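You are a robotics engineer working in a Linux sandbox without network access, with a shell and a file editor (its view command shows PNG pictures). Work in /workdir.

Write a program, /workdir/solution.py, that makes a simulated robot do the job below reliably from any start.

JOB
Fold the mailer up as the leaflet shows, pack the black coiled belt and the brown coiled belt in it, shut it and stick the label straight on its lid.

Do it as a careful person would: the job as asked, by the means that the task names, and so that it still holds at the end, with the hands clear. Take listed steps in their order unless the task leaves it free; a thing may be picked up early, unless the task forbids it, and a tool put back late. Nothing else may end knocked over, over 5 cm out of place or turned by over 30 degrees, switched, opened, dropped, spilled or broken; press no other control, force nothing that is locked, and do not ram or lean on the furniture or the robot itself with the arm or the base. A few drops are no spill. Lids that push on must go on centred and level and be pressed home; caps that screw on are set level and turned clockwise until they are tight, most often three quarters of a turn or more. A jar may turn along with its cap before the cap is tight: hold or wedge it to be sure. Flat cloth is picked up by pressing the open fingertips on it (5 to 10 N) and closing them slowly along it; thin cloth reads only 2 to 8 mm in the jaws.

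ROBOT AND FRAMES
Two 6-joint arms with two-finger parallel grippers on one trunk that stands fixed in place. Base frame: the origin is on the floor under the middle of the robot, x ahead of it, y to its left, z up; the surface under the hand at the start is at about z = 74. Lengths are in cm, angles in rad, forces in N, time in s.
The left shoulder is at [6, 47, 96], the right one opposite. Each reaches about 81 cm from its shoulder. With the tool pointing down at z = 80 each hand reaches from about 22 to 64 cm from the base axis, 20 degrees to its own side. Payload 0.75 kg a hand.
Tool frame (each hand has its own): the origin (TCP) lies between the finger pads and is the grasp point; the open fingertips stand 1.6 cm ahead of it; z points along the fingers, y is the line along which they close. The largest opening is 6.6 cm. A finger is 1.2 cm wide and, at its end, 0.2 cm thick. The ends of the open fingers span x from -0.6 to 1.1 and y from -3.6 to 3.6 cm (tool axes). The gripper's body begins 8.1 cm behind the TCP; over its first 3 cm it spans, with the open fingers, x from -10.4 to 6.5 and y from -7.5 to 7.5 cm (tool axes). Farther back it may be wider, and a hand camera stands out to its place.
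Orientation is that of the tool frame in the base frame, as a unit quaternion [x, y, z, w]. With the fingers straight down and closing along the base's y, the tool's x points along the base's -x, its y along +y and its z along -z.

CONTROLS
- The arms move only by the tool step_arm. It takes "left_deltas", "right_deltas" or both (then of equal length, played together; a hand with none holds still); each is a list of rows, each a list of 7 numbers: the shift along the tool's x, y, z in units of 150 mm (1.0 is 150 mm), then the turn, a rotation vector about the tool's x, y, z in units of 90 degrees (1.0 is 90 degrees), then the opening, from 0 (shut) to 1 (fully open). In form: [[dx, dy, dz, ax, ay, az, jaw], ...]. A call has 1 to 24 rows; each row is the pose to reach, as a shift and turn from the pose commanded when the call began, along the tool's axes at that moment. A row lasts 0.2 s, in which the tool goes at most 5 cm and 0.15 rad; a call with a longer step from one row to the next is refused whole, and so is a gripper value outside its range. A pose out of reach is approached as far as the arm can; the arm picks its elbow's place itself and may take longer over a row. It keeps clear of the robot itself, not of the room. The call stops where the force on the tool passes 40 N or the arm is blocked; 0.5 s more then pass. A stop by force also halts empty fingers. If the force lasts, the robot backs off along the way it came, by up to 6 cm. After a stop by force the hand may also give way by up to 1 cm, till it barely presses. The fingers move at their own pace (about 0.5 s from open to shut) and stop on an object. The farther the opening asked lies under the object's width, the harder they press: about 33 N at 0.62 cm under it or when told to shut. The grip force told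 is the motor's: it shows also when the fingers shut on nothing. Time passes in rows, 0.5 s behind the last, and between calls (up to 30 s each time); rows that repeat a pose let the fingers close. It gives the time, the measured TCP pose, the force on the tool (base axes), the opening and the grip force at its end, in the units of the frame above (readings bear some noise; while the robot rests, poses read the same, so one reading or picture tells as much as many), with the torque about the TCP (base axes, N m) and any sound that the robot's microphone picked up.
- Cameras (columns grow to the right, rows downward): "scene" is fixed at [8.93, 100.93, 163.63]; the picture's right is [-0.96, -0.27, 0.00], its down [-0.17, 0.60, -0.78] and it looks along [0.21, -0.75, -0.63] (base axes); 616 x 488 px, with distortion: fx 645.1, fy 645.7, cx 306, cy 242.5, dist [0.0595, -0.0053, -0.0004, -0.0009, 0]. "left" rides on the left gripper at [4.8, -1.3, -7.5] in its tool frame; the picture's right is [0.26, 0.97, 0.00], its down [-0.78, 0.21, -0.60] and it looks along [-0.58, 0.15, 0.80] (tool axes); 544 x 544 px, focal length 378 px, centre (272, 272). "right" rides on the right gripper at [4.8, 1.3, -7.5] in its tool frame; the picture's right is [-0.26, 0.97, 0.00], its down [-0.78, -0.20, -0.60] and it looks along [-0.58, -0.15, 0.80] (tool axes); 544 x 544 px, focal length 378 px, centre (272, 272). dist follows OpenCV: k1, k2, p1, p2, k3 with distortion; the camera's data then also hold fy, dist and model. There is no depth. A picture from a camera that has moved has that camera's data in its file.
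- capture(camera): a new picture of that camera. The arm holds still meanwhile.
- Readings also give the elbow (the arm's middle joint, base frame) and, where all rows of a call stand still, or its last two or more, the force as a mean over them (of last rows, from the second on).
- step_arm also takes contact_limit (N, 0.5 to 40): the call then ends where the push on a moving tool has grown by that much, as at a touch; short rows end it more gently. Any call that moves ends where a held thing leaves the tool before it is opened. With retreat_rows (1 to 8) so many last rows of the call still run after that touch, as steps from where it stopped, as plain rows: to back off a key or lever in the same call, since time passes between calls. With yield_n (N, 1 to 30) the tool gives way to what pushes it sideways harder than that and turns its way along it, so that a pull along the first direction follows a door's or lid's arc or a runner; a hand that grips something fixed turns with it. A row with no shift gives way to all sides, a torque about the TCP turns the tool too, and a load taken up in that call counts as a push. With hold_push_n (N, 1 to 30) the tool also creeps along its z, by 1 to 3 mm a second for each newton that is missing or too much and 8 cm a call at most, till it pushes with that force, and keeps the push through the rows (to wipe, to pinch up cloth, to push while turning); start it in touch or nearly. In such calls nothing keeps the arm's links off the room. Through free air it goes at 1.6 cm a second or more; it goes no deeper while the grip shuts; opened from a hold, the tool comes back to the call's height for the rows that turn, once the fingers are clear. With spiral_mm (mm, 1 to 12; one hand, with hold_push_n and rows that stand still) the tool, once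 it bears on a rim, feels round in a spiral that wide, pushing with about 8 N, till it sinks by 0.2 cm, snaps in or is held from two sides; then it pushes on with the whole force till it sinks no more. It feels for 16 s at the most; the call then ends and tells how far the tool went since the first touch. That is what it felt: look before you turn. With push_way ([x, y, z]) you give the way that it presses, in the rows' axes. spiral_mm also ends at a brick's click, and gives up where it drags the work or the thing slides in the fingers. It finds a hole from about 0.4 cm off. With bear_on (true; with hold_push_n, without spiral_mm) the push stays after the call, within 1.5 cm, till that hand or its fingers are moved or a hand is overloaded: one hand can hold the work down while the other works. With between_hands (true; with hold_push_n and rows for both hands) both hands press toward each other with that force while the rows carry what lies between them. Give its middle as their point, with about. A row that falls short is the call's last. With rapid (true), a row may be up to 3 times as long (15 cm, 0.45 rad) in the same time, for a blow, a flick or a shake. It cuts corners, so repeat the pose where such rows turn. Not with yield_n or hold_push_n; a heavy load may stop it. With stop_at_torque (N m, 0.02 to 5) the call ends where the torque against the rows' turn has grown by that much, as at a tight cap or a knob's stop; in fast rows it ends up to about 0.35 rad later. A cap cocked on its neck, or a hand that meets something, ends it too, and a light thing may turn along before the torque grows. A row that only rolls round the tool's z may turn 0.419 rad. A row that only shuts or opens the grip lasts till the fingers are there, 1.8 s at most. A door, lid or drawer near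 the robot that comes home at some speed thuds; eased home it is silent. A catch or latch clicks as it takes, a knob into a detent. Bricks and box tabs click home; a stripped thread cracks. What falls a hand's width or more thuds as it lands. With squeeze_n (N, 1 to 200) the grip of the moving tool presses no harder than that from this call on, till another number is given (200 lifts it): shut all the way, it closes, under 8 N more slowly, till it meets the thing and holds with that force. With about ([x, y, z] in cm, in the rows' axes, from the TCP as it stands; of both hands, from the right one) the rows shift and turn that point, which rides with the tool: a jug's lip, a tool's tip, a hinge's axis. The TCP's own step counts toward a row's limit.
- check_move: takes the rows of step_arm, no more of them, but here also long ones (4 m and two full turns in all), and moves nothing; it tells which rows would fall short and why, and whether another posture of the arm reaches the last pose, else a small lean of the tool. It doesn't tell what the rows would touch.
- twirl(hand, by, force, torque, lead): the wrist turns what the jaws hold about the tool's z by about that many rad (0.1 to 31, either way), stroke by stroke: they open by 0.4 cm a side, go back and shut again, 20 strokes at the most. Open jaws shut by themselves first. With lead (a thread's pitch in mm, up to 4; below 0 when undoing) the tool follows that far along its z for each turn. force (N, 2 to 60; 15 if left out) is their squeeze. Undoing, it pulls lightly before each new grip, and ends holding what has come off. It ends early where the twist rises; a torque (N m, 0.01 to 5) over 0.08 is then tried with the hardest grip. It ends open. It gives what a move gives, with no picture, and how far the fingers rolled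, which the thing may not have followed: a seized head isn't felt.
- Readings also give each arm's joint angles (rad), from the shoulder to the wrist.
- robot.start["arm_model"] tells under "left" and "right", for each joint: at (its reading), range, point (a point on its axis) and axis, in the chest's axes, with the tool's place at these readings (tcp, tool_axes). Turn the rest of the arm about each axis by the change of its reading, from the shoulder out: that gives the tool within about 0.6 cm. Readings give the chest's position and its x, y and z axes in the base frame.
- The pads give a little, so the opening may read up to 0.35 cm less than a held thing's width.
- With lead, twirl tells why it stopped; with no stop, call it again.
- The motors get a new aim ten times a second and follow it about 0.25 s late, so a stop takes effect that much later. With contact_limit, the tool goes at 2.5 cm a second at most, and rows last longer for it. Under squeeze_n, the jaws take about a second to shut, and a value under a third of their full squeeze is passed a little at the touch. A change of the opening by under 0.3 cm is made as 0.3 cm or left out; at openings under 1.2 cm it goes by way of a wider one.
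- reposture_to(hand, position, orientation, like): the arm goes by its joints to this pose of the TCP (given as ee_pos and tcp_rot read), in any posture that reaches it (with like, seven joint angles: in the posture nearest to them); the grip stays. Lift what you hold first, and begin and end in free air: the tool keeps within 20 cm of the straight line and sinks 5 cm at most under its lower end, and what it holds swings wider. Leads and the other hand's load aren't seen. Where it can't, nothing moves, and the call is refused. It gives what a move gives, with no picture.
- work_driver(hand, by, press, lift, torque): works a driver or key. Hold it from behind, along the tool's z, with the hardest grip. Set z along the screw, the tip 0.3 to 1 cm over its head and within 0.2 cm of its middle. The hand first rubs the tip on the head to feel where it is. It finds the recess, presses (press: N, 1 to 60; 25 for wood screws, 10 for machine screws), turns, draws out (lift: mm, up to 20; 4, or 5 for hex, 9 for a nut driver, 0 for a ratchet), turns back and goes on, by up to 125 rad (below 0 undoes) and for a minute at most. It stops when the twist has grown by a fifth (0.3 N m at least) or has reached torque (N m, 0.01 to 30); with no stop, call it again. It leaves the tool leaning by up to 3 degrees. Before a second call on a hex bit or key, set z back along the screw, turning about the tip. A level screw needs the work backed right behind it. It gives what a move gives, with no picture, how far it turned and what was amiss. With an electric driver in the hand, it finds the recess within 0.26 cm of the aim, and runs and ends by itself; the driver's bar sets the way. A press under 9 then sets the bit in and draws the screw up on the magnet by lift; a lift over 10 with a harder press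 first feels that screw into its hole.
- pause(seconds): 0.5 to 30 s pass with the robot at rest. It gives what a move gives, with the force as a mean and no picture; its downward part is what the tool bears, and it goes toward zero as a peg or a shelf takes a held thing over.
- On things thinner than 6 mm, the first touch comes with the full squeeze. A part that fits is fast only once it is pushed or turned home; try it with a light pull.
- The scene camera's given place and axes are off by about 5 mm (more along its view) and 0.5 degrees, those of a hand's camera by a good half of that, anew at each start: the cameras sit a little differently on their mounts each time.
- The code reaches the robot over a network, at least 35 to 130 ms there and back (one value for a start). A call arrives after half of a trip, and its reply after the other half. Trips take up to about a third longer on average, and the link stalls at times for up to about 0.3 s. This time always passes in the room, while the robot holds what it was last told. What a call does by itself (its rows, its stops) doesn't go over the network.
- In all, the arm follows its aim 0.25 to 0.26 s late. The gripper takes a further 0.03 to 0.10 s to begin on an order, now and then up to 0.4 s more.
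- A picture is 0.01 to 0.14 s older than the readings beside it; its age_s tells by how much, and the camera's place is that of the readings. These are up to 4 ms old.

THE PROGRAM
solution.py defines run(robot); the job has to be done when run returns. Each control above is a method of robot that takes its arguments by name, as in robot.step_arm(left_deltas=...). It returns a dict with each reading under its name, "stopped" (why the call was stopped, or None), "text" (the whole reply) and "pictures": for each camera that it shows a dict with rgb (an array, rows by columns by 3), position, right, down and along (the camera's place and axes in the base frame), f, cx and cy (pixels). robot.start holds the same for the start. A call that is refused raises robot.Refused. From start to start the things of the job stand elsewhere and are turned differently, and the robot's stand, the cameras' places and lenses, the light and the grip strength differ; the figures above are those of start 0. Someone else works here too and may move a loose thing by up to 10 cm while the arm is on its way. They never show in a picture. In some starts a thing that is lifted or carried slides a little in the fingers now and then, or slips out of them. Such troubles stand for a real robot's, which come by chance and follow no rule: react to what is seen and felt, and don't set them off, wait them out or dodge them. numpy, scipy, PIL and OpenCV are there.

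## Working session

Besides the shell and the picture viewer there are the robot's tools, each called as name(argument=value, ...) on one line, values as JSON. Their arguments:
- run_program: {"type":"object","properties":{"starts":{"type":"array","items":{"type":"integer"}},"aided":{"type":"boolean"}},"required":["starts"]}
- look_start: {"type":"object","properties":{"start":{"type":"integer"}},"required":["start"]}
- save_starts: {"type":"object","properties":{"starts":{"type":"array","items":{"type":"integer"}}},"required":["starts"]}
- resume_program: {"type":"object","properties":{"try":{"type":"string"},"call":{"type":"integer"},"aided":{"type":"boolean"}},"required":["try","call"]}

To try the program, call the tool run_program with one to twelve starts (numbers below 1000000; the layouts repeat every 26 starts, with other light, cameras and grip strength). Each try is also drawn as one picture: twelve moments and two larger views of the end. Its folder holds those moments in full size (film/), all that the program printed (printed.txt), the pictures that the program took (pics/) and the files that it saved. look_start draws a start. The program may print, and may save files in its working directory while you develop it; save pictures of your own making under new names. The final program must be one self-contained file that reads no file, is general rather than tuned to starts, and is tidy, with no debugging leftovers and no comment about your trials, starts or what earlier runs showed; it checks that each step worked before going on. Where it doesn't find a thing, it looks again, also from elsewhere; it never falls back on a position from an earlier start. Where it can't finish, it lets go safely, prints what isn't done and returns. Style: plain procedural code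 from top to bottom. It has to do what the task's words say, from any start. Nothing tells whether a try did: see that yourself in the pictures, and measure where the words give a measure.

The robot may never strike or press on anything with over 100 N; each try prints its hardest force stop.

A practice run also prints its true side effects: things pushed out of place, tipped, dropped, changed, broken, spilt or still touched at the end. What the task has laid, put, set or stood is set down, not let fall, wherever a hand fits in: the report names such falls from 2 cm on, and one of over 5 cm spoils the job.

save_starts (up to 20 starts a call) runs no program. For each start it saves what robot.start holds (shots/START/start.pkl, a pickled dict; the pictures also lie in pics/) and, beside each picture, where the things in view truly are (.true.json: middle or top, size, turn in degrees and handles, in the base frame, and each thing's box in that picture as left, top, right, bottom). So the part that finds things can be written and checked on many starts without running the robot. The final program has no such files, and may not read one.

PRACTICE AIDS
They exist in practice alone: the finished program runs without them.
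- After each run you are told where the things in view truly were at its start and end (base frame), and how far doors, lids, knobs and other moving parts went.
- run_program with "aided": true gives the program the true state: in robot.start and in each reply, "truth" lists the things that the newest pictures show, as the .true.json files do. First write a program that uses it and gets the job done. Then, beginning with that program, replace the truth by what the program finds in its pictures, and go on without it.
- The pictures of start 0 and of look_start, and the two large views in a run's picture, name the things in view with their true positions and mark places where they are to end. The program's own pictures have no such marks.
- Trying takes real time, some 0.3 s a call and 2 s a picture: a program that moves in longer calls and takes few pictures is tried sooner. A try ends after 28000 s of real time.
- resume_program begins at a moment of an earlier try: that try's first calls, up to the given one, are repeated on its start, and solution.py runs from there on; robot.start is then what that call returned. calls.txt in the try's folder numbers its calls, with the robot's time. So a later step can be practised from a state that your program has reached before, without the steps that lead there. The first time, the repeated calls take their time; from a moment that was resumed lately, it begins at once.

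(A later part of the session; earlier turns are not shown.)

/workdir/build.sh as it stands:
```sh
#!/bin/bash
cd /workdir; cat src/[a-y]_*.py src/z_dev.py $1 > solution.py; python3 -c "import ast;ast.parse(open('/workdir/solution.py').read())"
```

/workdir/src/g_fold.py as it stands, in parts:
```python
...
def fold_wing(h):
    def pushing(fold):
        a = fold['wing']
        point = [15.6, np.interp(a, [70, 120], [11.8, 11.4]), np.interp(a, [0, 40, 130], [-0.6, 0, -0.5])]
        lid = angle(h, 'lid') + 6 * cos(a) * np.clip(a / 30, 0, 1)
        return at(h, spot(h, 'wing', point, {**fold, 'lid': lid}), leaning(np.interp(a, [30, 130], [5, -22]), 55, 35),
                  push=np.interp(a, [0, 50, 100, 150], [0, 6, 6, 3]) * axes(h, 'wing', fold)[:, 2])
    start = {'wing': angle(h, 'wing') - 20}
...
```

resume_program(try="091_start280", call=338, aided=true)

```text
start 280: the program ran to its end; ended at 974 s after 29 calls; force stops 0; side effects: pk box left side is still touched; pk box left inner is still touched; pk box front is still touched; picture: runs/095_start280/film.png
truly, at the start (base frame, cm): mailer middle [33.8, 1.6, 74.1], turned -84.0 degrees; coiled belt middle [61.7, 25.5, 74.9], turned -159.0 degrees; mailer inside top [34.2, 1.7, 74.3], turned -84.0 degrees; coiled belt middle [31.9, 36.9, 74.9], turned 130.0 degrees; label middle [37.5, -29.2, 81.5], turned -101.0 degrees; mailer right front ear middle [26.9, -9.9, 74.1], turned to -0.0 degrees (shut 90.0, open 0.0); mailer left inner wall middle [32.0, 19.8, 74.1], turned to -0.0 degrees (shut 90.0, open 0.0); mailer front wall middle [25.8, 0.8, 74.1], turned to 0.0 degrees (shut 90.0, open 0.0); mailer right outer wall middle [35.0, -10.1, 74.1], turned to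 -0.0 degrees (shut 90.0, open 0.0); mailer left wall top middle [32.3, 16.6, 74.1], turned to -0.0 degrees (shut 90.0, open 0.0); mailer right wall top middle [35.3, -13.4, 74.1], turned to -0.0 degrees (shut 90.0, open 0.0); mailer left outer wall middle [32.6, 13.4, 74.1], turned to -0.0 degrees (shut 90.0, open 0.0); mailer right inner wall middle [35.6, -16.6, 74.1], turned to -0.0 degrees (shut 90.0, open 0.0); mailer left back ear middle [40.7, 13.1, 74.1], turned to 0.0 degrees (shut 90.0, open 0.0); mailer right back ear middle [42.8, -8.3, 74.1], turned to 0.0 degrees (shut 90.0, open 0.0); coiled belt middle [48.4, 30.8, 74.9], turned -130.0 degrees
truly, at the end (base frame, cm): mailer middle [37.0, 12.3, 74.1], turned -84.0 degrees; coiled belt middle [56.1, 38.5, 74.9], turned -160.0 degrees; mailer inside top [37.4, 12.4, 74.3], turned -84.0 degrees; coiled belt middle [31.9, 36.9, 74.9], turned 130.0 degrees; label middle [37.5, -29.2, 81.5], turned -101.0 degrees; mailer left wall top middle [36.1, 20.8, 80.0], turned to 94.8 degrees (shut 90.0, open 0.0); mailer left front ear middle [33.2, 20.5, 77.0], turned to 89.4 degrees (shut 90.0, open 0.0); mailer left inner wall middle [36.2, 20.5, 77.1], turned to 85.6 degrees (shut 90.0, open 0.0); mailer left outer wall middle [36.1, 21.2, 77.1], turned to 89.6 degrees (shut 90.0, open 0.0); mailer front wall middle [31.8, 11.8, 77.1], turned to 88.4 degrees (shut 90.0, open 0.0); mailer left lid wing middle [41.3, 22.7, 85.1], turned to 1.3 degrees (shut 90.0, open 0.0); mailer back wall middle [42.1, 12.9, 77.1], turned to 89.5 degrees (shut 90.0, open 0.0); mailer lid middle [42.3, 12.9, 85.0], turned to -1.2 degrees (shut 90.0, open 0.0); mailer right lid wing middle [41.0, 5.4, 85.1], turned to 100.3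 degrees (shut 90.0, open 0.0); mailer tuck flap middle [40.1, 12.7, 91.1], turned to 66.4 degrees (shut 90.0, open 0.0); mailer right wall top middle [37.9, 3.9, 80.1], turned to 82.2 degrees (shut 90.0, open 0.0)
truly, parts that move: mailer right front ear turns from 90 (shut) to 0 (open) degrees: -0 at the start, -0 to -0 on the way, -0 at the end; mailer left inner wall turns from 90 (shut) to 0 (open) degrees: -0 at the start, -0 to 85.7 on the way, 85.6 at the end; mailer front wall turns from 90 (shut) to 0 (open) degrees: 0 at the start, 0 to 89 on the way, 88.4 at the end; mailer right outer wall turns from 90 (shut) to 0 (open) degrees: -0 at the start, -0 to 89.6 on the way, 89.6 at the end; mailer left wall top turns from 90 (shut) to 0 (open) degrees: -0 at the start, -0 to 94.9 on the way, 94.8 at the end; mailer right wall top turns from 90 (shut) to 0 (open) degrees: -0 at the start, -0 to 82.2 on the way, 82.2 at the end; mailer left outer wall turns from 90 (shut) to 0 (open) degrees: -0 at the start, -0 to 89.7 on the way, 89.6 at the end; mailer right inner wall turns from 90 (shut) to 0 (open) degrees: -0 at the start, -0 to 97.2 on the way, 97.1 at the end
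10 5.2 lid nan tip [ 4.94 11.8  10.46] off [-0.1  -0.04 -0.13] F [ 9. -5. -5.] [-0.48 -0.11 -1.17]
30 22.6 lid nan tip [ 2.83 11.39 10.37] off [-0.27 -0.01 -0.13] F [10. -2. -5.] [-0.58 -0.11 -2.17]
45 50.7 lid nan tip [ 1.34 10.25 10.43] off [-0.83 -0.46 -0.08] F [ 9. -2.  0.] [-0.58 -0.21 -2.17]
60 78.0 lid nan tip [ 0.35  9.01 10.54] off [-1.26 -0.95 -0.04] F [ 8. -3. -4.] [-0.58 -0.21 -2.17]
75 93.8 lid nan tip [ 0.07  7.94 10.7 ] off [-1.25 -1.12  0.03] F [ 7. -3. -4.] [-0.58 -0.11 -2.17]
90 103.8 lid 0.2 tip [ 0.28  7.24 10.79] off [-1.08 -0.87  0.02] F [ 5. -2. -4.] [-0.58 -0.11 -2.17]
110 118.4 lid -1.5 tip [ 1.2   6.4  11.17] off [-0.56 -0.49  0.28] F [-5.  6.  4.] [-0.58 -0.11 -2.17]
135 140.1 lid -3.5 tip [ 2.62  5.43 11.24] off [ 0.   -0.11  0.31] F [-6.  5.  3.] [-0.58 -0.11 -1.17]
165 168.3 lid -6.5 tip [ 4.53  4.44 10.99] off [0.29 0.15 0.21] F [-7.  5.  2.] [-0.58 -0.11 -1.17]
 t=974 #366 | rw=102
```

```bash
cd /workdir; sed -i 's/np.interp(a, \[0, 50, 100, 150\], \[0, 6, 6, 3\])/np.interp(a, [0, 50, 100, 150], [0, 5, 5, 3])/' src/g_fold.py; grep -n "0, 5, 5, 3" src/g_fold.py; dev/alldry.sh 1 7; ./build.sh dev/full.py; cat > dev/sum.sh <<'EOF'
#!/bin/bash
cd /workdir/runs; for d in $1_start*; do echo == ${d#*start} $(grep "    label \[" $d/out.txt | tail -1); grep -E "Trying|\*\*|tilt [2-9]|tilt 1[0-9]|Giving" $d/out.txt | grep -v click | cut -c1-140 | head -${2:-6}; done
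EOF
chmod +x dev/sum.sh
```

```text
287:                  push=np.interp(a, [0, 50, 100, 150], [0, 5, 5, 3]) * axes(h, 'wing', fold)[:, 2])
1 
7 
```

run_program(starts=[286,287,288,290,292,293,294,296,297,298,299,300], aided=true)

```text
start 286: the program ran to its end; ended at 1418 s after 569 calls; force stops 0; side effects: none; picture: runs/096_start286/film.png
truly, at the start (base frame, cm): mailer middle [28.7, 4.7, 74.1], turned -110.0 degrees; coiled belt middle [27.4, 33.0, 74.9], turned -168.0 degrees; mailer inside top [29.1, 4.6, 74.3], turned -110.0 degrees; coiled belt middle [59.0, 10.9, 74.9], turned 33.0 degrees; label middle [38.0, -30.9, 81.5], turned -101.0 degrees; coiled belt middle [43.4, 30.8, 74.9], turned -130.0 degrees; mailer left inner wall middle [35.1, 21.8, 74.1], turned to -0.0 degrees (shut 90.0, open 0.0); mailer left wall top middle [34.0, 18.8, 74.1], turned to -0.0 degrees (shut 90.0, open 0.0); mailer right outer wall middle [24.6, -6.3, 74.1], turned to -0.0 degrees (shut 90.0, open 0.0); mailer right back ear middle [32.4, -8.1, 74.1], turned to 0.0 degrees (shut 90.0, open 0.0); mailer right wall top middle [23.5, -9.4, 74.1], turned to -0.0 degrees (shut 90.0, open 0.0); mailer left back ear middle [39.9, 12.0, 74.1], turned to 0.0 degrees (shut 90.0, open 0.0); mailer left outer wall middle [32.9, 15.8, 74.1], turned to -0.0 degrees (shut 90.0, open 0.0); mailer right inner wall middle [22.4, -12.4, 74.1], turned to -0.0 degrees (shut 90.0, open 0.0); mailer back wall middle [36.3, 1.9, 74.1], turned to -0.0 degrees (shut 90.0, open 0.0); mailer right front ear middle [17.5, -2.6, 74.1], turned to -0.0 degrees (shut 90.0, open 0.0)
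truly, at the end (base frame, cm): label middle [41.5, 7.2, 80.0], turned -72.0 degrees; label feeder middle [42.2, -31.7, 77.7], turned -101.0 degrees; mailer left wall top middle [38.7, 17.8, 80.0], turned to 93.7 degrees (shut 90.0, open 0.0); coiled belt middle [43.4, 30.8, 74.9], turned -130.0 degrees; mailer left outer wall middle [38.6, 18.1, 77.1], turned to 89.5 degrees (shut 90.0, open 0.0); mailer left lid wing middle [39.1, 16.8, 77.7], turned to 97.1 degrees (shut 90.0, open 0.0); mailer lid middle [41.2, 9.7, 79.8], turned to 91.5 degrees (shut 90.0, open 0.0); mailer front wall middle [36.2, 8.2, 77.1], turned to 89.3 degrees (shut 90.0, open 0.0); mailer tuck flap middle [36.5, 8.2, 77.0], turned to 88.1 degrees (shut 90.0, open 0.0); mailer back wall middle [46.0, 11.1, 77.1], turned to 91.2 degrees (shut 90.0, open 0.0); floor fan vanes middle [37.6, 77.2, 99.0], turned to 0.0 degrees (shut 0.0, open 180.0); mailer right wall top middle [43.6, 1.5, 80.0], turned to 94.1 degrees (shut 90.0, open 0.0)
truly, parts that move: mailer left inner wall turns from 90 (shut) to 0 (open) degrees: -0 at the start, -0.1 to 109.6 on the way, 85.6 at the end; mailer left wall top turns from 90 (shut) to 0 (open) degrees: -0 at the start, -0.1 to 94.9 on the way, 93.7 at the end; mailer right outer wall turns from 90 (shut) to 0 (open) degrees: -0 at the start, -12.1 to 90.5 on the way, 89.6 at the end; mailer right back ear turns from 90 (shut) to 0 (open) degrees: 0 at the start, -16.6 to 154.8 on the way, 89.5 at the end; mailer right wall top turns from 90 (shut) to 0 (open) degrees: -0 at the start, -0.6 to 99.4 on the way, 94.1 at the end; mailer left back ear turns from 90 (shut) to 0 (open) degrees: 0 at the start, -67.2 to 148.1 on the way, 89.5 at the end;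 mailer left outer wall turns from 90 (shut) to 0 (open) degrees: -0 at the start, -1.5 to 90.9 on the way, 89.5 at the end; mailer right inner wall turns from 90 (shut) to 0 (open) degrees: -0 at the start, -0 to 109.2 on the way, 85.2 at the end

start 287: the program ran to its end; ended at 1393 s after 546 calls; force stops 0; side effects: none; picture: runs/096_start287/film.png
truly, at the start (base frame, cm): mailer middle [37.0, -4.6, 74.1], turned -124.0 degrees; coiled belt middle [55.3, 24.9, 74.9], turned 30.0 degrees; mailer inside top [37.3, -4.8, 74.3], turned -124.0 degrees; coiled belt middle [30.1, 36.6, 74.9], turned -123.0 degrees; label middle [43.9, -31.5, 81.5], turned -128.0 degrees; mailer left front ear middle [36.3, 8.8, 74.1], turned to -0.0 degrees (shut 90.0, open 0.0); mailer left outer wall middle [43.5, 5.2, 74.1], turned to -0.0 degrees (shut 90.0, open 0.0); mailer left wall top middle [45.4, 8.0, 74.1], turned to -0.0 degrees (shut 90.0, open 0.0); mailer front wall middle [30.3, -0.1, 74.1], turned to 0.0 degrees (shut 90.0, open 0.0); mailer left inner wall middle [47.1, 10.6, 74.1], turned to -0.0 degrees (shut 90.0, open 0.0); mailer right front ear middle [24.4, -9.1, 74.1], turned to -0.0 degrees (shut 90.0, open 0.0); mailer right outer wall middle [30.5, -14.4, 74.1], turned to -0.0 degrees (shut 90.0, open 0.0); mailer right wall top middle [28.7, -17.2, 74.1], turned to -0.0 degrees (shut 90.0, open 0.0); coiled belt middle [43.4, 30.8, 74.9], turned -130.0 degrees; mailer right inner wall middle [26.9, -19.8, 74.1], turned to -0.0 degrees (shut 90.0, open 0.0); mailer right back ear middle [37.7, -17.9, 74.1], turned to 0.0 degrees (shut 90.0, open 0.0)
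truly, at the end (base frame, cm): label middle [42.8, 5.3, 80.0], turned -79.0 degrees; label feeder middle [47.3, -34.1, 77.7], turned -128.0 degrees; coiled belt middle [43.4, 30.8, 74.9], turned -130.0 degrees; mailer left wall top middle [40.6, 16.2, 80.0], turned to 92.5 degrees (shut 90.0, open 0.0); mailer left outer wall middle [40.6, 16.5, 77.1], turned to 89.5 degrees (shut 90.0, open 0.0); mailer left inner wall middle [40.7, 15.8, 77.2], turned to 86.8 degrees (shut 90.0, open 0.0); mailer left lid wing middle [41.0, 15.1, 77.7], turned to 99.1 degrees (shut 90.0, open 0.0); mailer lid middle [42.3, 7.9, 79.8], turned to 91.5 degrees (shut 90.0, open 0.0); mailer front wall middle [37.1, 6.9, 77.1], turned to 89.3 degrees (shut 90.0, open 0.0); mailer tuck flap middle [37.4, 6.9, 77.0], turned to 88.1 degrees (shut 90.0, open 0.0); mailer back wall middle [47.2, 8.8, 77.1], turned to 91.2 degrees (shut 90.0, open 0.0); floor fan vanes middle [37.6, 77.2, 99.0], turned to 0.0 degrees (shut 0.0, open 180.0); mailer right wall top middle [43.9, -0.5, 80.0], turned to 94.7 degrees (shut 90.0, open 0.0)
truly, parts that move: mailer left front ear turns from 90 (shut) to 0 (open) degrees: -0 at the start, -25.5 to 137.9 on the way, 89.4 at the end; mailer left outer wall turns from 90 (shut) to 0 (open) degrees: -0 at the start, -1.2 to 90.5 on the way, 89.5 at the end; mailer left wall top turns from 90 (shut) to 0 (open) degrees: -0 at the start, -0.5 to 95.3 on the way, 92.5 at the end; mailer front wall turns from 90 (shut) to 0 (open) degrees: 0 at the start, 0 to 145.6 on the way, 89.3 at the end; mailer left inner wall turns from 90 (shut) to 0 (open) degrees: -0 at the start, -0 to 109.8 on the way, 86.8 at the end; mailer right front ear turns from 90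 (shut) to 0 (open) degrees: -0 at the start, -25.5 to 136.9 on the way, 89.4 at the end; mailer right outer wall turns from 90 (shut) to 0 (open) degrees: -0 at the start, -12.3 to 90.4 on the way, 89.6 at the end; mailer right wall top turns from 90 (shut) to 0 (open) degrees: -0 at the start, -0.6 to 99.3 on the way, 94.7 at the end

start 288: the program ran to its end; ended at 1589 s after 591 calls; force stops 1, the hardest at 40 N; side effects: none; picture: runs/096_start288/film.png
truly, at the start (base frame, cm): mailer middle [25.0, 2.1, 74.1], turned -92.0 degrees; coiled belt middle [50.4, 24.0, 74.9], turned 82.0 degrees; mailer inside top [25.4, 2.1, 74.3], turned -92.0 degrees; coiled belt middle [40.7, 21.7, 74.9], turned 128.0 degrees; label middle [32.5, -27.9, 81.5], turned -67.0 degrees; coiled belt middle [38.4, 35.8, 74.9], turned -130.0 degrees; mailer left lid wing middle [41.4, 11.4, 74.1], turned to 0.0 degrees (shut 90.0, open 0.0); mailer left back ear middle [33.3, 12.6, 74.1], turned to 0.0 degrees (shut 90.0, open 0.0); mailer right outer wall middle [24.6, -9.7, 74.1], turned to -0.0 degrees (shut 90.0, open 0.0); mailer right back ear middle [32.6, -8.9, 74.1], turned to 0.0 degrees (shut 90.0, open 0.0); mailer right wall top middle [24.5, -13.0, 74.1], turned to -0.0 degrees (shut 90.0, open 0.0); mailer left inner wall middle [25.6, 20.4, 74.1], turned to -0.0 degrees (shut 90.0, open 0.0); mailer right inner wall middle [24.4, -16.2, 74.1], turned to -0.0 degrees (shut 90.0, open 0.0); mailer left wall top middle [25.5, 17.2, 74.1], turned to -0.0 degrees (shut 90.0, open 0.0); mailer right front ear middle [16.7, -8.4, 74.1], turned to -0.0 degrees (shut 90.0, open 0.0); mailer back wall middle [33.1, 1.8, 74.1], turned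 to -0.0 degrees (shut 90.0, open 0.0)
truly, at the end (base frame, cm): mailer middle [45.0, 5.5, 74.1], turned -98.0 degrees; coiled belt middle [59.6, 43.8, 74.9], turned 82.0 degrees; mailer inside top [45.4, 5.4, 74.3], turned -98.0 degrees; coiled belt middle [49.4, 39.9, 74.9], turned 128.0 degrees; label middle [32.5, -27.9, 81.5], turned -67.0 degrees; label feeder middle [36.4, -26.2, 77.7], turned -67.0 degrees; coiled belt middle [38.4, 35.8, 74.9], turned -130.0 degrees; mailer left front ear middle [42.3, 14.3, 77.5], turned to 94.1 degrees (shut 90.0, open 0.0); mailer left inner wall middle [47.6, 23.6, 74.2], turned to 0.0 degrees (shut 90.0, open 0.0); mailer left wall top middle [47.1, 20.4, 74.2], turned to -0.0 degrees (shut 90.0, open 0.0); mailer left outer wall middle [46.7, 17.1, 74.2], turned to 0.0 degrees (shut 90.0, open 0.0); mailer left lid wing middle [54.0, 14.1, 84.8], turned to -0.1 degrees (shut 90.0, open 0.0); mailer right inner wall middle [42.4, -12.6, 74.2], turned to 0.1 degrees (shut 90.0, open 0.0); mailer left back ear middle [49.9, 13.9, 77.4], turned to 75.7 degrees (shut 90.0, open 0.0); mailer front wall middle [39.0, 6.3, 76.9], turned to 71.6 degrees (shut 90.0, open 0.0); mailer right wall top middle [42.9, -9.5, 74.2], turned to -0.1 degrees (shut 90.0, open 0.0)
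truly, parts that move: mailer left lid wing turns from 90 (shut) to 0 (open) degrees: 0 at the start, -0.3 to 11.6 on the way, -0.1 at the end; mailer left back ear turns from 90 (shut) to 0 (open) degrees: 0 at the start, -67.9 to 141.1 on the way, 75.7 at the end; mailer right outer wall turns from 90 (shut) to 0 (open) degrees: -0 at the start, -10.8 to 3.5 on the way, 0.6 at the end; mailer right back ear turns from 90 (shut) to 0 (open) degrees: 0 at the start, -17.8 to 0.3 on the way, -6.6 at the end; mailer right wall top turns from 90 (shut) to 0 (open) degrees: -0 at the start, -0.3 to 3.3 on the way, -0.1 at the end; mailer left inner wall turns from 90 (shut) to 0 (open) degrees: -0 at the start, -0 to 1.3 on the way, 0 at the end; mailer right inner wall turns from 90 (shut) to 0 (open) degrees: -0 at the start, -0 to 4.9 on the way, 0.1 at the end; mailer left wall top turns from 90 (shut) to 0 (open) degrees: -0 at the start, -0.2 to 1.9 on the way, -0 at the end

start 290: the program ran to its end; ended at 1432 s after 539 calls; force stops 0; side effects: none; picture: runs/096_start290/film.png
truly, at the start (base frame, cm): mailer middle [28.3, 7.5, 74.1], turned -107.0 degrees; coiled belt middle [52.2, 20.6, 74.9], turned 123.0 degrees; mailer inside top [28.6, 7.3, 74.3], turned -107.0 degrees; coiled belt middle [52.3, 30.2, 74.9], turned 98.0 degrees; label middle [41.1, -31.9, 81.5], turned -53.0 degrees; mailer right back ear middle [32.7, -5.1, 74.1], turned to 0.0 degrees (shut 90.0, open 0.0); mailer right lid wing middle [40.8, -6.6, 74.1], turned to 0.0 degrees (shut 90.0, open 0.0); mailer right outer wall middle [24.8, -3.8, 74.1], turned to -0.0 degrees (shut 90.0, open 0.0); mailer back wall middle [36.0, 5.1, 74.1], turned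 to -0.0 degrees (shut 90.0, open 0.0); mailer lid middle [43.6, 2.8, 74.1], turned to -0.0 degrees (shut 90.0, open 0.0); mailer tuck flap middle [50.8, 0.6, 74.1], turned to -0.0 degrees (shut 90.0, open 0.0); label feeder middle [44.6, -29.3, 77.7], turned -53.0 degrees; mailer front wall middle [20.5, 9.8, 74.1], turned to 0.0 degrees (shut 90.0, open 0.0); mailer left lid wing middle [46.5, 12.2, 74.1], turned to 0.0 degrees (shut 90.0, open 0.0); mailer left back ear middle [39.0, 15.4, 74.1], turned to 0.0 degrees (shut 90.0, open 0.0); mailer left outer wall middle [31.7, 18.7, 74.1], turned to -0.0 degrees (shut 90.0, open 0.0)
truly, at the end (base frame, cm): label middle [40.4, 8.6, 80.0], turned -76.0 degrees; coiled belt middle [38.4, 35.8, 74.9], turned -130.0 degrees; mailer left wall top middle [38.4, 19.3, 80.1], turned to 89.3 degrees (shut 90.0, open 0.0); label feeder middle [44.6, -29.2, 77.7], turned -54.0 degrees; mailer left outer wall middle [38.3, 19.7, 77.1], turned to 89.5 degrees (shut 90.0, open 0.0); mailer left lid wing middle [38.8, 18.2, 77.7], turned to 98.4 degrees (shut 90.0, open 0.0); mailer lid middle [40.1, 11.0, 79.8], turned to 91.5 degrees (shut 90.0, open 0.0); mailer front wall middle [35.0, 9.9, 77.1], turned to 89.3 degrees (shut 90.0, open 0.0); mailer tuck flap middle [35.3, 10.0, 77.0], turned to 88.1 degrees (shut 90.0, open 0.0); mailer back wall middle [45.1, 12.0, 77.1], turned to 91.2 degrees (shut 90.0, open 0.0); mailer right wall top middle [41.8, 2.6, 80.0], turned to 93.8 degrees (shut 90.0, open 0.0); mailer right inner wall middle [41.7, 3.0, 77.1], turned to 85.5 degrees (shut 90.0, open 0.0); mailer right outer wall middle [41.8, 2.3, 77.1], turned to 89.5 degrees (shut 90.0, open 0.0)
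truly, parts that move: mailer right back ear turns from 90 (shut) to 0 (open) degrees: 0 at the start, -16 to 153.9 on the way, 89.5 at the end; mailer right lid wing turns from 90 (shut) to 0 (open) degrees: 0 at the start, -1.4 to 167.6 on the way, 99.6 at the end; mailer right outer wall turns from 90 (shut) to 0 (open) degrees: -0 at the start, -9.5 to 90.5 on the way, 89.5 at the end; mailer back wall turns from 90 (shut) to 0 (open) degrees: -0 at the start, -0 to 101 on the way, 91.2 at the end; mailer lid turns from 90 (shut) to 0 (open) degrees: -0 at the start, -10.1 to 91.5 on the way, 91.5 at the end; mailer tuck flap turns from 90 (shut) to 0 (open) degrees: -0 at the start, -0 to 117.3 on the way, 88.1 at the end; mailer front wall turns from 90 (shut) to 0 (open) degrees: 0 at the start, 0 to 144.5 on the way, 89.3 at the end; mailer left lid wing turns from 90 (shut) to 0 (open) degrees: 0 at the start, 0 to 165.5 on the way, 98.4 at the end

start 292: the program ran to its end; ended at 1453 s after 562 calls; force stops 0; side effects: none; picture: runs/096_start292/film.png
truly, at the start (base frame, cm): mailer middle [38.4, -1.3, 74.1], turned -83.0 degrees; coiled belt middle [36.1, 33.1, 74.9], turned -99.0 degrees; mailer inside top [38.8, -1.2, 74.3], turned -83.0 degrees; coiled belt middle [50.4, 21.1, 74.9], turned -51.0 degrees; label middle [61.4, -34.3, 81.5], turned -121.0 degrees; mailer left wall top middle [36.7, 13.7, 74.1], turned to -0.0 degrees (shut 90.0, open 0.0); mailer left inner wall middle [36.4, 16.9, 74.1], turned to -0.0 degrees (shut 90.0, open 0.0); mailer left outer wall middle [37.1, 10.5, 74.1], turned to -0.0 degrees (shut 90.0, open 0.0); mailer left front ear middle [29.3, 8.5, 74.1], turned to -0.0 degrees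 (shut 90.0, open 0.0); mailer left back ear middle [45.1, 10.3, 74.1], turned to 0.0 degrees (shut 90.0, open 0.0); mailer front wall middle [30.4, -2.2, 74.1], turned to 0.0 degrees (shut 90.0, open 0.0); mailer right front ear middle [31.8, -12.8, 74.1], turned to -0.0 degrees (shut 90.0, open 0.0); mailer back wall middle [46.5, -0.3, 74.1], turned to -0.0 degrees (shut 90.0, open 0.0); mailer right outer wall middle [39.8, -13.0, 74.1], turned to -0.0 degrees (shut 90.0, open 0.0); mailer left lid wing middle [53.3, 10.3, 74.1], turned to 0.0 degrees (shut 90.0, open 0.0); mailer right wall top middle [40.2, -16.3, 74.1], turned to -0.0 degrees (shut 90.0, open 0.0)
truly, at the end (base frame, cm): label middle [42.6, 4.9, 80.0], turned -73.0 degrees; mailer left wall top middle [39.6, 15.7, 80.0], turned to 93.5 degrees (shut 90.0, open 0.0); mailer left outer wall middle [39.5, 16.0, 77.1], turned to 89.5 degrees (shut 90.0, open 0.0); coiled belt middle [48.4, 30.8, 74.9], turned -130.0 degrees; mailer left lid wing middle [40.1, 14.6, 77.7], turned to 98.8 degrees (shut 90.0, open 0.0); mailer lid middle [42.0, 7.5, 79.8], turned to 91.5 degrees (shut 90.0, open 0.0); mailer front wall middle [37.0, 6.1, 77.1], turned to 89.2 degrees (shut 90.0, open 0.0); mailer tuck flap middle [37.3, 6.2, 77.0], turned to 88.1 degrees (shut 90.0, open 0.0); mailer back wall middle [46.9, 8.9, 77.1], turned to 91.2 degrees (shut 90.0, open 0.0); floor fan vanes middle [42.6, 77.2, 99.0], turned to 0.0 degrees (shut 0.0, open 180.0); mailer right wall top middle [44.4, -0.7, 80.0], turned to 94.8 degrees (shut 90.0, open 0.0); label feeder middle [65.2, -36.5, 77.7], turned -121.0 degrees
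truly, parts that move: mailer left wall top turns from 90 (shut) to 0 (open) degrees: -0 at the start, -0.1 to 96.6 on the way, 93.5 at the end; mailer left inner wall turns from 90 (shut) to 0 (open) degrees: -0 at the start, -0 to 110.2 on the way, 85.8 at the end; mailer left outer wall turns from 90 (shut) to 0 (open) degrees: -0 at the start, -1.9 to 90.6 on the way, 89.5 at the end; mailer left front ear turns from 90 (shut) to 0 (open) degrees: -0 at the start, -23.3 to 145.1 on the way, 89.4 at the end; mailer left back ear turns from 90 (shut) to 0 (open) degrees: 0 at the start, -68 to 146.5 on the way, 89.5 at the end; mailer front wall turns from 90 (shut) to 0 (open) degrees: 0 at the start, 0 to 144.8 on the way, 89.2 at the end; mailer right front ear turns from 90 (shut) to 0 (open) degrees: -0 at the start, -23.3 to 139.2 on the way, 89.4 at the end; mailer back wall turns from 90 (shut) to 0 (open) degrees: -0 at the start, -0 to 142.5 on the way, 91.2 at the end

start 293: the program ran to its end; ended at 1481 s after 568 calls; force stops 0; side effects: none; picture: runs/096_start293/film.png
truly, at the start (base frame, cm): mailer middle [34.3, 11.7, 74.1], turned -101.0 degrees; coiled belt middle [29.0, 36.3, 74.9], turned -64.0 degrees; mailer inside top [34.7, 11.6, 74.3], turned -101.0 degrees; coiled belt middle [28.1, 56.9, 74.9], turned -73.0 degrees; label middle [55.5, -19.9, 81.5], turned -82.0 degrees; coiled belt middle [43.4, 45.8, 74.9], turned -130.0 degrees; mailer right outer wall middle [31.9, 0.2, 74.1], turned to -0.0 degrees (shut 90.0, open 0.0); mailer right wall top middle [31.3, -3.1, 74.1], turned to -0.0 degrees (shut 90.0, open 0.0); mailer right front ear middle [24.4, 2.8, 74.1], turned to -0.0 degrees (shut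 90.0, open 0.0); mailer right inner wall middle [30.7, -6.2, 74.1], turned to -0.0 degrees (shut 90.0, open 0.0); mailer right back ear middle [40.0, -0.4, 74.1], turned to 0.0 degrees (shut 90.0, open 0.0); mailer front wall middle [26.4, 13.3, 74.1], turned to 0.0 degrees (shut 90.0, open 0.0); mailer left inner wall middle [37.9, 29.6, 74.1], turned to -0.0 degrees (shut 90.0, open 0.0); mailer back wall middle [42.2, 10.1, 74.1], turned to -0.0 degrees (shut 90.0, open 0.0); mailer left wall top middle [37.3, 26.5, 74.1], turned to -0.0 degrees (shut 90.0, open 0.0); mailer right lid wing middle [48.1, -1.1, 74.1], turned to 0.0 degrees (shut 90.0, open 0.0)
truly, at the end (base frame, cm): label middle [42.0, 2.9, 80.0], turned -63.0 degrees; coiled belt middle [43.4, 45.8, 74.9], turned -130.0 degrees; mailer left wall top middle [37.0, 12.8, 80.1], turned to 90.0 degrees (shut 90.0, open 0.0); mailer left outer wall middle [36.8, 13.1, 77.1], turned to 89.5 degrees (shut 90.0, open 0.0); mailer left inner wall middle [37.1, 12.5, 77.2], turned to 89.3 degrees (shut 90.0, open 0.0); mailer left lid wing middle [37.6, 11.8, 77.7], turned to 100.2 degrees (shut 90.0, open 0.0); mailer lid middle [40.7, 5.2, 79.8], turned to 91.5 degrees (shut 90.0, open 0.0); mailer back wall middle [45.3, 7.4, 77.1], turned to 91.2 degrees (shut 90.0, open 0.0); mailer tuck flap middle [36.3, 3.0, 77.0], turned to 88.1 degrees (shut 90.0, open 0.0); mailer front wall middle [36.0, 2.9, 77.1], turned to 89.2 degrees (shut 90.0, open 0.0); mailer right wall top middle [44.4, -2.5, 80.0], turned to 94.7 degrees (shut 90.0, open 0.0); label feeder middle [59.8, -19.2, 77.7], turned -82.0 degrees
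truly, parts that move: mailer right outer wall turns from 90 (shut) to 0 (open) degrees: -0 at the start, -11.3 to 90.4 on the way, 89.6 at the end; mailer right wall top turns from 90 (shut) to 0 (open) degrees: -0 at the start, -0.3 to 99.4 on the way, 94.7 at the end; mailer right front ear turns from 90 (shut) to 0 (open) degrees: -0 at the start, -30.8 to 143.6 on the way, 89.4 at the end; mailer right inner wall turns from 90 (shut) to 0 (open) degrees: -0 at the start, -0 to 109.3 on the way, 84.5 at the end; mailer right back ear turns from 90 (shut) to 0 (open) degrees: 0 at the start, -17.9 to 154.5 on the way, 89.5 at the end; mailer front wall turns from 90 (shut) to 0 (open) degrees: 0 at the start, 0 to 147.7 on the way, 89.2 at the end; mailer left inner wall turns from 90 (shut) to 0 (open) degrees: -0 at the start, -0 to 110.1 on the way, 89.3 at the end; mailer back wall turns from 90 (shut) to 0 (open) degrees: -0 at the start, -0 to 102.7 on the way, 91.2 at the end

start 294: the program ran to its end; ended at 1486 s after 563 calls; force stops 0; side effects: none; picture: runs/096_start294/film.png
truly, at the start (base frame, cm): mailer middle [30.3, -2.6, 74.1], turned -127.0 degrees; coiled belt middle [33.3, 37.0, 74.9], turned -69.0 degrees; mailer inside top [30.7, -2.8, 74.3], turned -127.0 degrees; coiled belt middle [54.1, 15.8, 74.9], turned 148.0 degrees; label middle [52.1, -27.5, 81.5], turned -100.0 degrees; mailer left front ear middle [30.4, 10.8, 74.1], turned to -0.0 degrees (shut 90.0, open 0.0); mailer left wall top middle [39.4, 9.5, 74.1], turned to -0.0 degrees (shut 90.0, open 0.0); mailer left inner wall middle [41.3, 12.0, 74.1], turned to -0.0 degrees (shut 90.0, open 0.0); mailer left outer wall middle [37.4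, 6.8, 74.1], turned to -0.0 degrees (shut 90.0, open 0.0); mailer right back ear middle [30.3, -16.0, 74.1], turned to 0.0 degrees (shut 90.0, open 0.0); mailer back wall middle [36.8, -7.5, 74.1], turned to -0.0 degrees (shut 90.0, open 0.0); mailer right lid wing middle [37.3, -20.1, 74.1], turned to 0.0 degrees (shut 90.0, open 0.0); coiled belt middle [43.4, 25.8, 74.9], turned -130.0 degrees; mailer right outer wall middle [23.3, -12.0, 74.1], turned to -0.0 degrees (shut 90.0, open 0.0); mailer lid middle [43.2, -12.2, 74.1], turned to -0.0 degrees (shut 90.0, open 0.0); mailer right wall top middle [21.3, -14.7, 74.1], turned to -0.0 degrees (shut 90.0, open 0.0)
truly, at the end (base frame, cm): label middle [42.9, 5.3, 80.0], turned -75.0 degrees; mailer left wall top middle [40.2, 15.9, 80.0], turned to 93.4 degrees (shut 90.0, open 0.0); coiled belt middle [43.4, 25.8, 74.9], turned -130.0 degrees; mailer left outer wall middle [40.2, 16.2, 77.1], turned to 89.5 degrees (shut 90.0, open 0.0); mailer left inner wall middle [40.3, 15.5, 77.1], turned to 85.9 degrees (shut 90.0, open 0.0); mailer left lid wing middle [40.7, 14.8, 77.7], turned to 98.5 degrees (shut 90.0, open 0.0); floor fan vanes middle [37.6, 72.2, 99.0], turned to 0.0 degrees (shut 0.0, open 180.0); label feeder middle [56.3, -28.3, 77.7], turned -100.0 degrees; mailer lid middle [42.4, 7.7, 79.8], turned to 91.5 degrees (shut 90.0, open 0.0); mailer front wall middle [37.4, 6.3, 77.1], turned to 89.3 degrees (shut 90.0, open 0.0); mailer tuck flap middle [37.7, 6.4, 77.0], turned to 88.1 degrees (shut 90.0, open 0.0); mailer back wall middle [47.3, 8.9, 77.1], turned to 91.2 degrees (shut 90.0, open 0.0); mailer right wall top middle [44.5, -0.6, 80.0], turned to 94.8 degrees (shut 90.0, open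 0.0)
truly, parts that move: mailer left front ear turns from 90 (shut) to 0 (open) degrees: -0 at the start, -23.7 to 139.3 on the way, 89.4 at the end; mailer left wall top turns from 90 (shut) to 0 (open) degrees: -0 at the start, -0.5 to 94.9 on the way, 93.4 at the end; mailer left inner wall turns from 90 (shut) to 0 (open) degrees: -0 at the start, -0 to 109.6 on the way, 85.9 at the end; mailer left outer wall turns from 90 (shut) to 0 (open) degrees: -0 at the start, -0.9 to 91.2 on the way, 89.5 at the end; mailer right back ear turns from 90 (shut) to 0 (open) degrees: 0 at the start, -13.1 to 154.8 on the way, 89.5 at the end; mailer back wall turns from 90 (shut) to 0 (open) degrees: -0 at the start, -0 to 100.9 on the way, 91.2 at the end; mailer right lid wing turns from 90 (shut) to 0 (open) degrees: 0 at the start, -1.8 to 167.7 on the way, 99.5 at the end; mailer right outer wall turns from 90 (shut) to 0 (open) degrees: -0 at the start, -6.7 to 90.5 on the way, 89.6 at the end

start 296: the program ran to its end; ended at 1479 s after 579 calls; force stops 0; side effects: none; picture: runs/096_start296/film.png
truly, at the start (base frame, cm): mailer middle [35.2, 0.5, 74.1], turned -118.0 degrees; coiled belt middle [58.6, 22.7, 74.9], turned 33.0 degrees; mailer inside top [35.5, 0.3, 74.3], turned -118.0 degrees; coiled belt middle [30.9, 26.8, 74.9], turned 33.0 degrees; label middle [56.8, -32.9, 81.5], turned -73.0 degrees; mailer left front ear middle [33.3, 13.7, 74.1], turned to -0.0 degrees (shut 90.0, open 0.0); mailer left outer wall middle [40.8, 10.9, 74.1], turned to -0.0 degrees (shut 90.0, open 0.0); mailer left wall top middle [42.4, 13.8, 74.1], turned to -0.0 degrees (shut 90.0, open 0.0); mailer front wall middle [28.1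, 4.3, 74.1], turned to 0.0 degrees (shut 90.0, open 0.0); mailer left inner wall middle [43.9, 16.6, 74.1], turned to -0.0 degrees (shut 90.0, open 0.0); mailer right outer wall middle [29.6, -9.9, 74.1], turned to -0.0 degrees (shut 90.0, open 0.0); mailer right back ear middle [37.1, -12.7, 74.1], turned to 0.0 degrees (shut 90.0, open 0.0); mailer right wall top middle [28.0, -12.8, 74.1], turned to -0.0 degrees (shut 90.0, open 0.0); mailer right inner wall middle [26.5, -15.6, 74.1], turned to -0.0 degrees (shut 90.0, open 0.0); mailer left back ear middle [47.3, 6.2, 74.1], turned to 0.0 degrees (shut 90.0, open 0.0); mailer right front ear middle [23.1, -5.2, 74.1], turned to -0.0 degrees (shut 90.0, open 0.0)
truly, at the end (base frame, cm): label middle [44.3, 5.7, 80.0], turned -74.0 degrees; mailer left wall top middle [41.5, 16.3, 80.0], turned to 90.8 degrees (shut 90.0, open 0.0); mailer left outer wall middle [41.4, 16.6, 77.1], turned to 89.5 degrees (shut 90.0, open 0.0); coiled belt middle [48.4, 30.8, 74.9], turned -130.0 degrees; mailer left lid wing middle [42.0, 15.2, 77.7], turned to 99.6 degrees (shut 90.0, open 0.0); mailer lid middle [43.8, 8.1, 79.8], turned to 91.5 degrees (shut 90.0, open 0.0); mailer front wall middle [38.7, 6.7, 77.1], turned to 89.3 degrees (shut 90.0, open 0.0); mailer tuck flap middle [39.0, 6.8, 77.0], turned to 88.1 degrees (shut 90.0, open 0.0); label feeder middle [60.9, -31.7, 77.7], turned -73.0 degrees; mailer back wall middle [48.7, 9.4, 77.1], turned to 91.2 degrees (shut 90.0, open 0.0); floor fan vanes middle [42.6, 77.2, 99.0], turned to 0.0 degrees (shut 0.0, open 180.0)
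truly, parts that move: mailer left front ear turns from 90 (shut) to 0 (open) degrees: -0 at the start, -27.9 to 138.6 on the way, 89.4 at the end; mailer left outer wall turns from 90 (shut) to 0 (open) degrees: -0 at the start, -2.1 to 90.9 on the way, 89.5 at the end; mailer left wall top turns from 90 (shut) to 0 (open) degrees: -0 at the start, -0.7 to 96.4 on the way, 90.8 at the end; mailer front wall turns from 90 (shut) to 0 (open) degrees: 0 at the start, 0 to 146.6 on the way, 89.3 at the end; mailer left inner wall turns from 90 (shut) to 0 (open) degrees: -0 at the start, -0.1 to 109.7 on the way, 88.5 at the end; mailer right outer wall turns from 90 (shut) to 0 (open) degrees: -0 at the start, -10.3 to 90.4 on the way, 89.6 at the end; mailer right back ear turns from 90 (shut) to 0 (open) degrees: 0 at the start, -15.7 to 153.4 on the way, 89.5 at the end; mailer right wall top turns from 90 (shut) to 0 (open) degrees: -0 at the start, -0.3 to 99.4 on the way, 94.7 at the end

start 297: the program ran to its end; ended at 1383 s after 530 calls; force stops 0; side effects: none; picture: runs/096_start297/film.png
truly, at the start (base frame, cm): mailer middle [34.1, -4.6, 74.1], turned -75.0 degrees; coiled belt middle [29.9, 41.6, 74.9], turned 114.0 degrees; mailer inside top [34.5, -4.5, 74.3], turned -75.0 degrees; coiled belt middle [55.1, 24.7, 74.9], turned -73.0 degrees; label middle [52.3, -30.7, 81.5], turned -112.0 degrees; mailer front wall middle [26.3, -6.7, 74.1], turned to 0.0 degrees (shut 90.0, open 0.0); mailer right outer wall middle [37.2, -16.0, 74.1], turned to -0.0 degrees (shut 90.0, open 0.0); mailer right front ear middle [29.2, -17.1, 74.1], turned to -0.0 degrees (shut 90.0, open 0.0); mailer back wall middle [42.0,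 -2.6, 74.1], turned to -0.0 degrees (shut 90.0, open 0.0); mailer right wall top middle [38.0, -19.2, 74.1], turned to -0.0 degrees (shut 90.0, open 0.0); mailer right back ear middle [44.6, -13.0, 74.1], turned to 0.0 degrees (shut 90.0, open 0.0); mailer right inner wall middle [38.8, -22.3, 74.1], turned to -0.0 degrees (shut 90.0, open 0.0); mailer left outer wall middle [31.1, 6.8, 74.1], turned to -0.0 degrees (shut 90.0, open 0.0); mailer left front ear middle [23.7, 3.7, 74.1], turned to -0.0 degrees (shut 90.0, open 0.0); mailer left back ear middle [39.1, 7.8, 74.1], turned to 0.0 degrees (shut 90.0, open 0.0); mailer lid middle [49.7, -0.5, 74.1], turned to -0.0 degrees (shut 90.0, open 0.0)
truly, at the end (base frame, cm): label middle [42.2, 4.3, 80.0], turned -79.0 degrees; coiled belt middle [43.4, 30.8, 74.9], turned -130.0 degrees; mailer left wall top middle [40.2, 15.3, 80.1], turned to 87.5 degrees (shut 90.0, open 0.0); mailer left outer wall middle [40.1, 15.7, 77.1], turned to 89.5 degrees (shut 90.0, open 0.0); mailer left inner wall middle [40.3, 14.9, 77.2], turned to 91.8 degrees (shut 90.0, open 0.0); mailer left lid wing middle [40.5, 14.2, 77.7], turned to 98.9 degrees (shut 90.0, open 0.0); label feeder middle [56.3, -32.3, 77.7], turned -112.0 degrees; mailer lid middle [41.8, 6.9, 79.8], turned to 91.5 degrees (shut 90.0, open 0.0); mailer front wall middle [36.6, 6.0, 77.1], turned to 89.3 degrees (shut 90.0, open 0.0); mailer tuck flap middle [36.9, 6.1, 77.0], turned to 88.1 degrees (shut 90.0, open 0.0); mailer back wall middle [46.7, 7.9, 77.1], turned to 91.2 degrees (shut 90.0, open 0.0); floor fan vanes middle [37.6, 77.2, 99.0], turned to 0.0 degrees (shut 0.0, open 180.0); mailer right wall top middle [43.3, -1.4, 80.0], turned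 to 93.1 degrees (shut 90.0, open 0.0)
truly, parts that move: mailer front wall turns from 90 (shut) to 0 (open) degrees: 0 at the start, 0 to 145.3 on the way, 89.3 at the end; mailer right outer wall turns from 90 (shut) to 0 (open) degrees: -0 at the start, -11.5 to 90.5 on the way, 89.5 at the end; mailer right front ear turns from 90 (shut) to 0 (open) degrees: -0 at the start, -24.7 to 139.1 on the way, 89.4 at the end; mailer back wall turns from 90 (shut) to 0 (open) degrees: -0 at the start, -0 to 101 on the way, 91.2 at the end; mailer right wall top turns from 90 (shut) to 0 (open) degrees: -0 at the start, -0.5 to 99.4 on the way, 93.1 at the end; mailer right back ear turns from 90 (shut) to 0 (open) degrees: 0 at the start, -17.3 to 154.9 on the way, 89.5 at the end; mailer right inner wall turns from 90 (shut) to 0 (open) degrees: -0 at the start, -0 to 109.3 on the way, 86.2 at the end; mailer left outer wall turns from 90 (shut) to 0 (open) degrees: -0 at the start, -1.7 to 90.5 on the way, 89.5 at the end

start 298: the program ran to its end; ended at 1419 s after 549 calls; force stops 0; side effects: none; picture: runs/096_start298/film.png
truly, at the start (base frame, cm): mailer middle [22.7, -0.1, 74.1], turned -86.0 degrees; coiled belt middle [29.0, 35.3, 74.9], turned -44.0 degrees; mailer inside top [23.1, 0.0, 74.3], turned -86.0 degrees; coiled belt middle [58.8, 30.0, 74.9], turned -67.0 degrees; label middle [45.4, -28.1, 81.5], turned -80.0 degrees; coiled belt middle [38.4, 30.8, 74.9], turned -130.0 degrees; mailer right back ear middle [31.3, -10.3, 74.1], turned to 0.0 degrees (shut 90.0, open 0.0); mailer right lid wing middle [39.4, -8.9, 74.1], turned to 0.0 degrees (shut 90.0, open 0.0); mailer back wall middle [30.8, 0.4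, 74.1], turned to -0.0 degrees (shut 90.0, open 0.0); mailer lid middle [38.8, 0.9, 74.1], turned to -0.0 degrees (shut 90.0, open 0.0); mailer right outer wall middle [23.5, -11.9, 74.1], turned to -0.0 degrees (shut 90.0, open 0.0); mailer right wall top middle [23.7, -15.1, 74.1], turned to -0.0 degrees (shut 90.0, open 0.0); mailer right inner wall middle [23.9, -18.3, 74.1], turned to -0.0 degrees (shut 90.0, open 0.0); mailer tuck flap middle [46.3, 1.4, 74.1], turned to -0.0 degrees (shut 90.0, open 0.0); mailer left lid wing middle [38.2, 10.7, 74.1], turned to 0.0 degrees (shut 90.0, open 0.0); mailer left back ear middle [30.0, 11.1, 74.1], turned to 0.0 degrees (shut 90.0, open 0.0)
truly, at the end (base frame, cm): label middle [42.4, 6.9, 80.0], turned -71.0 degrees; coiled belt middle [38.4, 30.8, 74.9], turned -130.0 degrees; mailer left wall top middle [39.0, 17.6, 80.1], turned to 89.7 degrees (shut 90.0, open 0.0); mailer left outer wall middle [38.9, 17.9, 77.1], turned to 89.5 degrees (shut 90.0, open 0.0); mailer left inner wall middle [39.1, 17.2, 77.2], turned to 89.6 degrees (shut 90.0, open 0.0); mailer left lid wing middle [39.5, 16.5, 77.7], turned to 99.1 degrees (shut 90.0, open 0.0); label feeder middle [49.7, -27.4, 77.7], turned -80.0 degrees; mailer lid middle [41.7, 9.5, 79.8], turned to 91.5 degrees (shut 90.0, open 0.0); mailer front wall middle [36.7, 7.9, 77.1], turned to 89.3 degrees (shut 90.0, open 0.0); mailer tuck flap middle [37.0, 8.0, 77.0], turned to 88.1 degrees (shut 90.0, open 0.0); mailer back wall middle [46.5, 11.1, 77.1], turned to 91.2 degrees (shut 90.0, open 0.0); floor fan vanes middle [32.6, 77.2, 99.0], turned to 0.0 degrees (shut 0.0, open 180.0); mailer right wall top middle [44.3, 1.4, 80.0], turned to 94.8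 degrees (shut 90.0, open 0.0); mailer right lid wing middle [44.1, 2.6, 77.7], turned to 99.6 degrees (shut 90.0, open 0.0)
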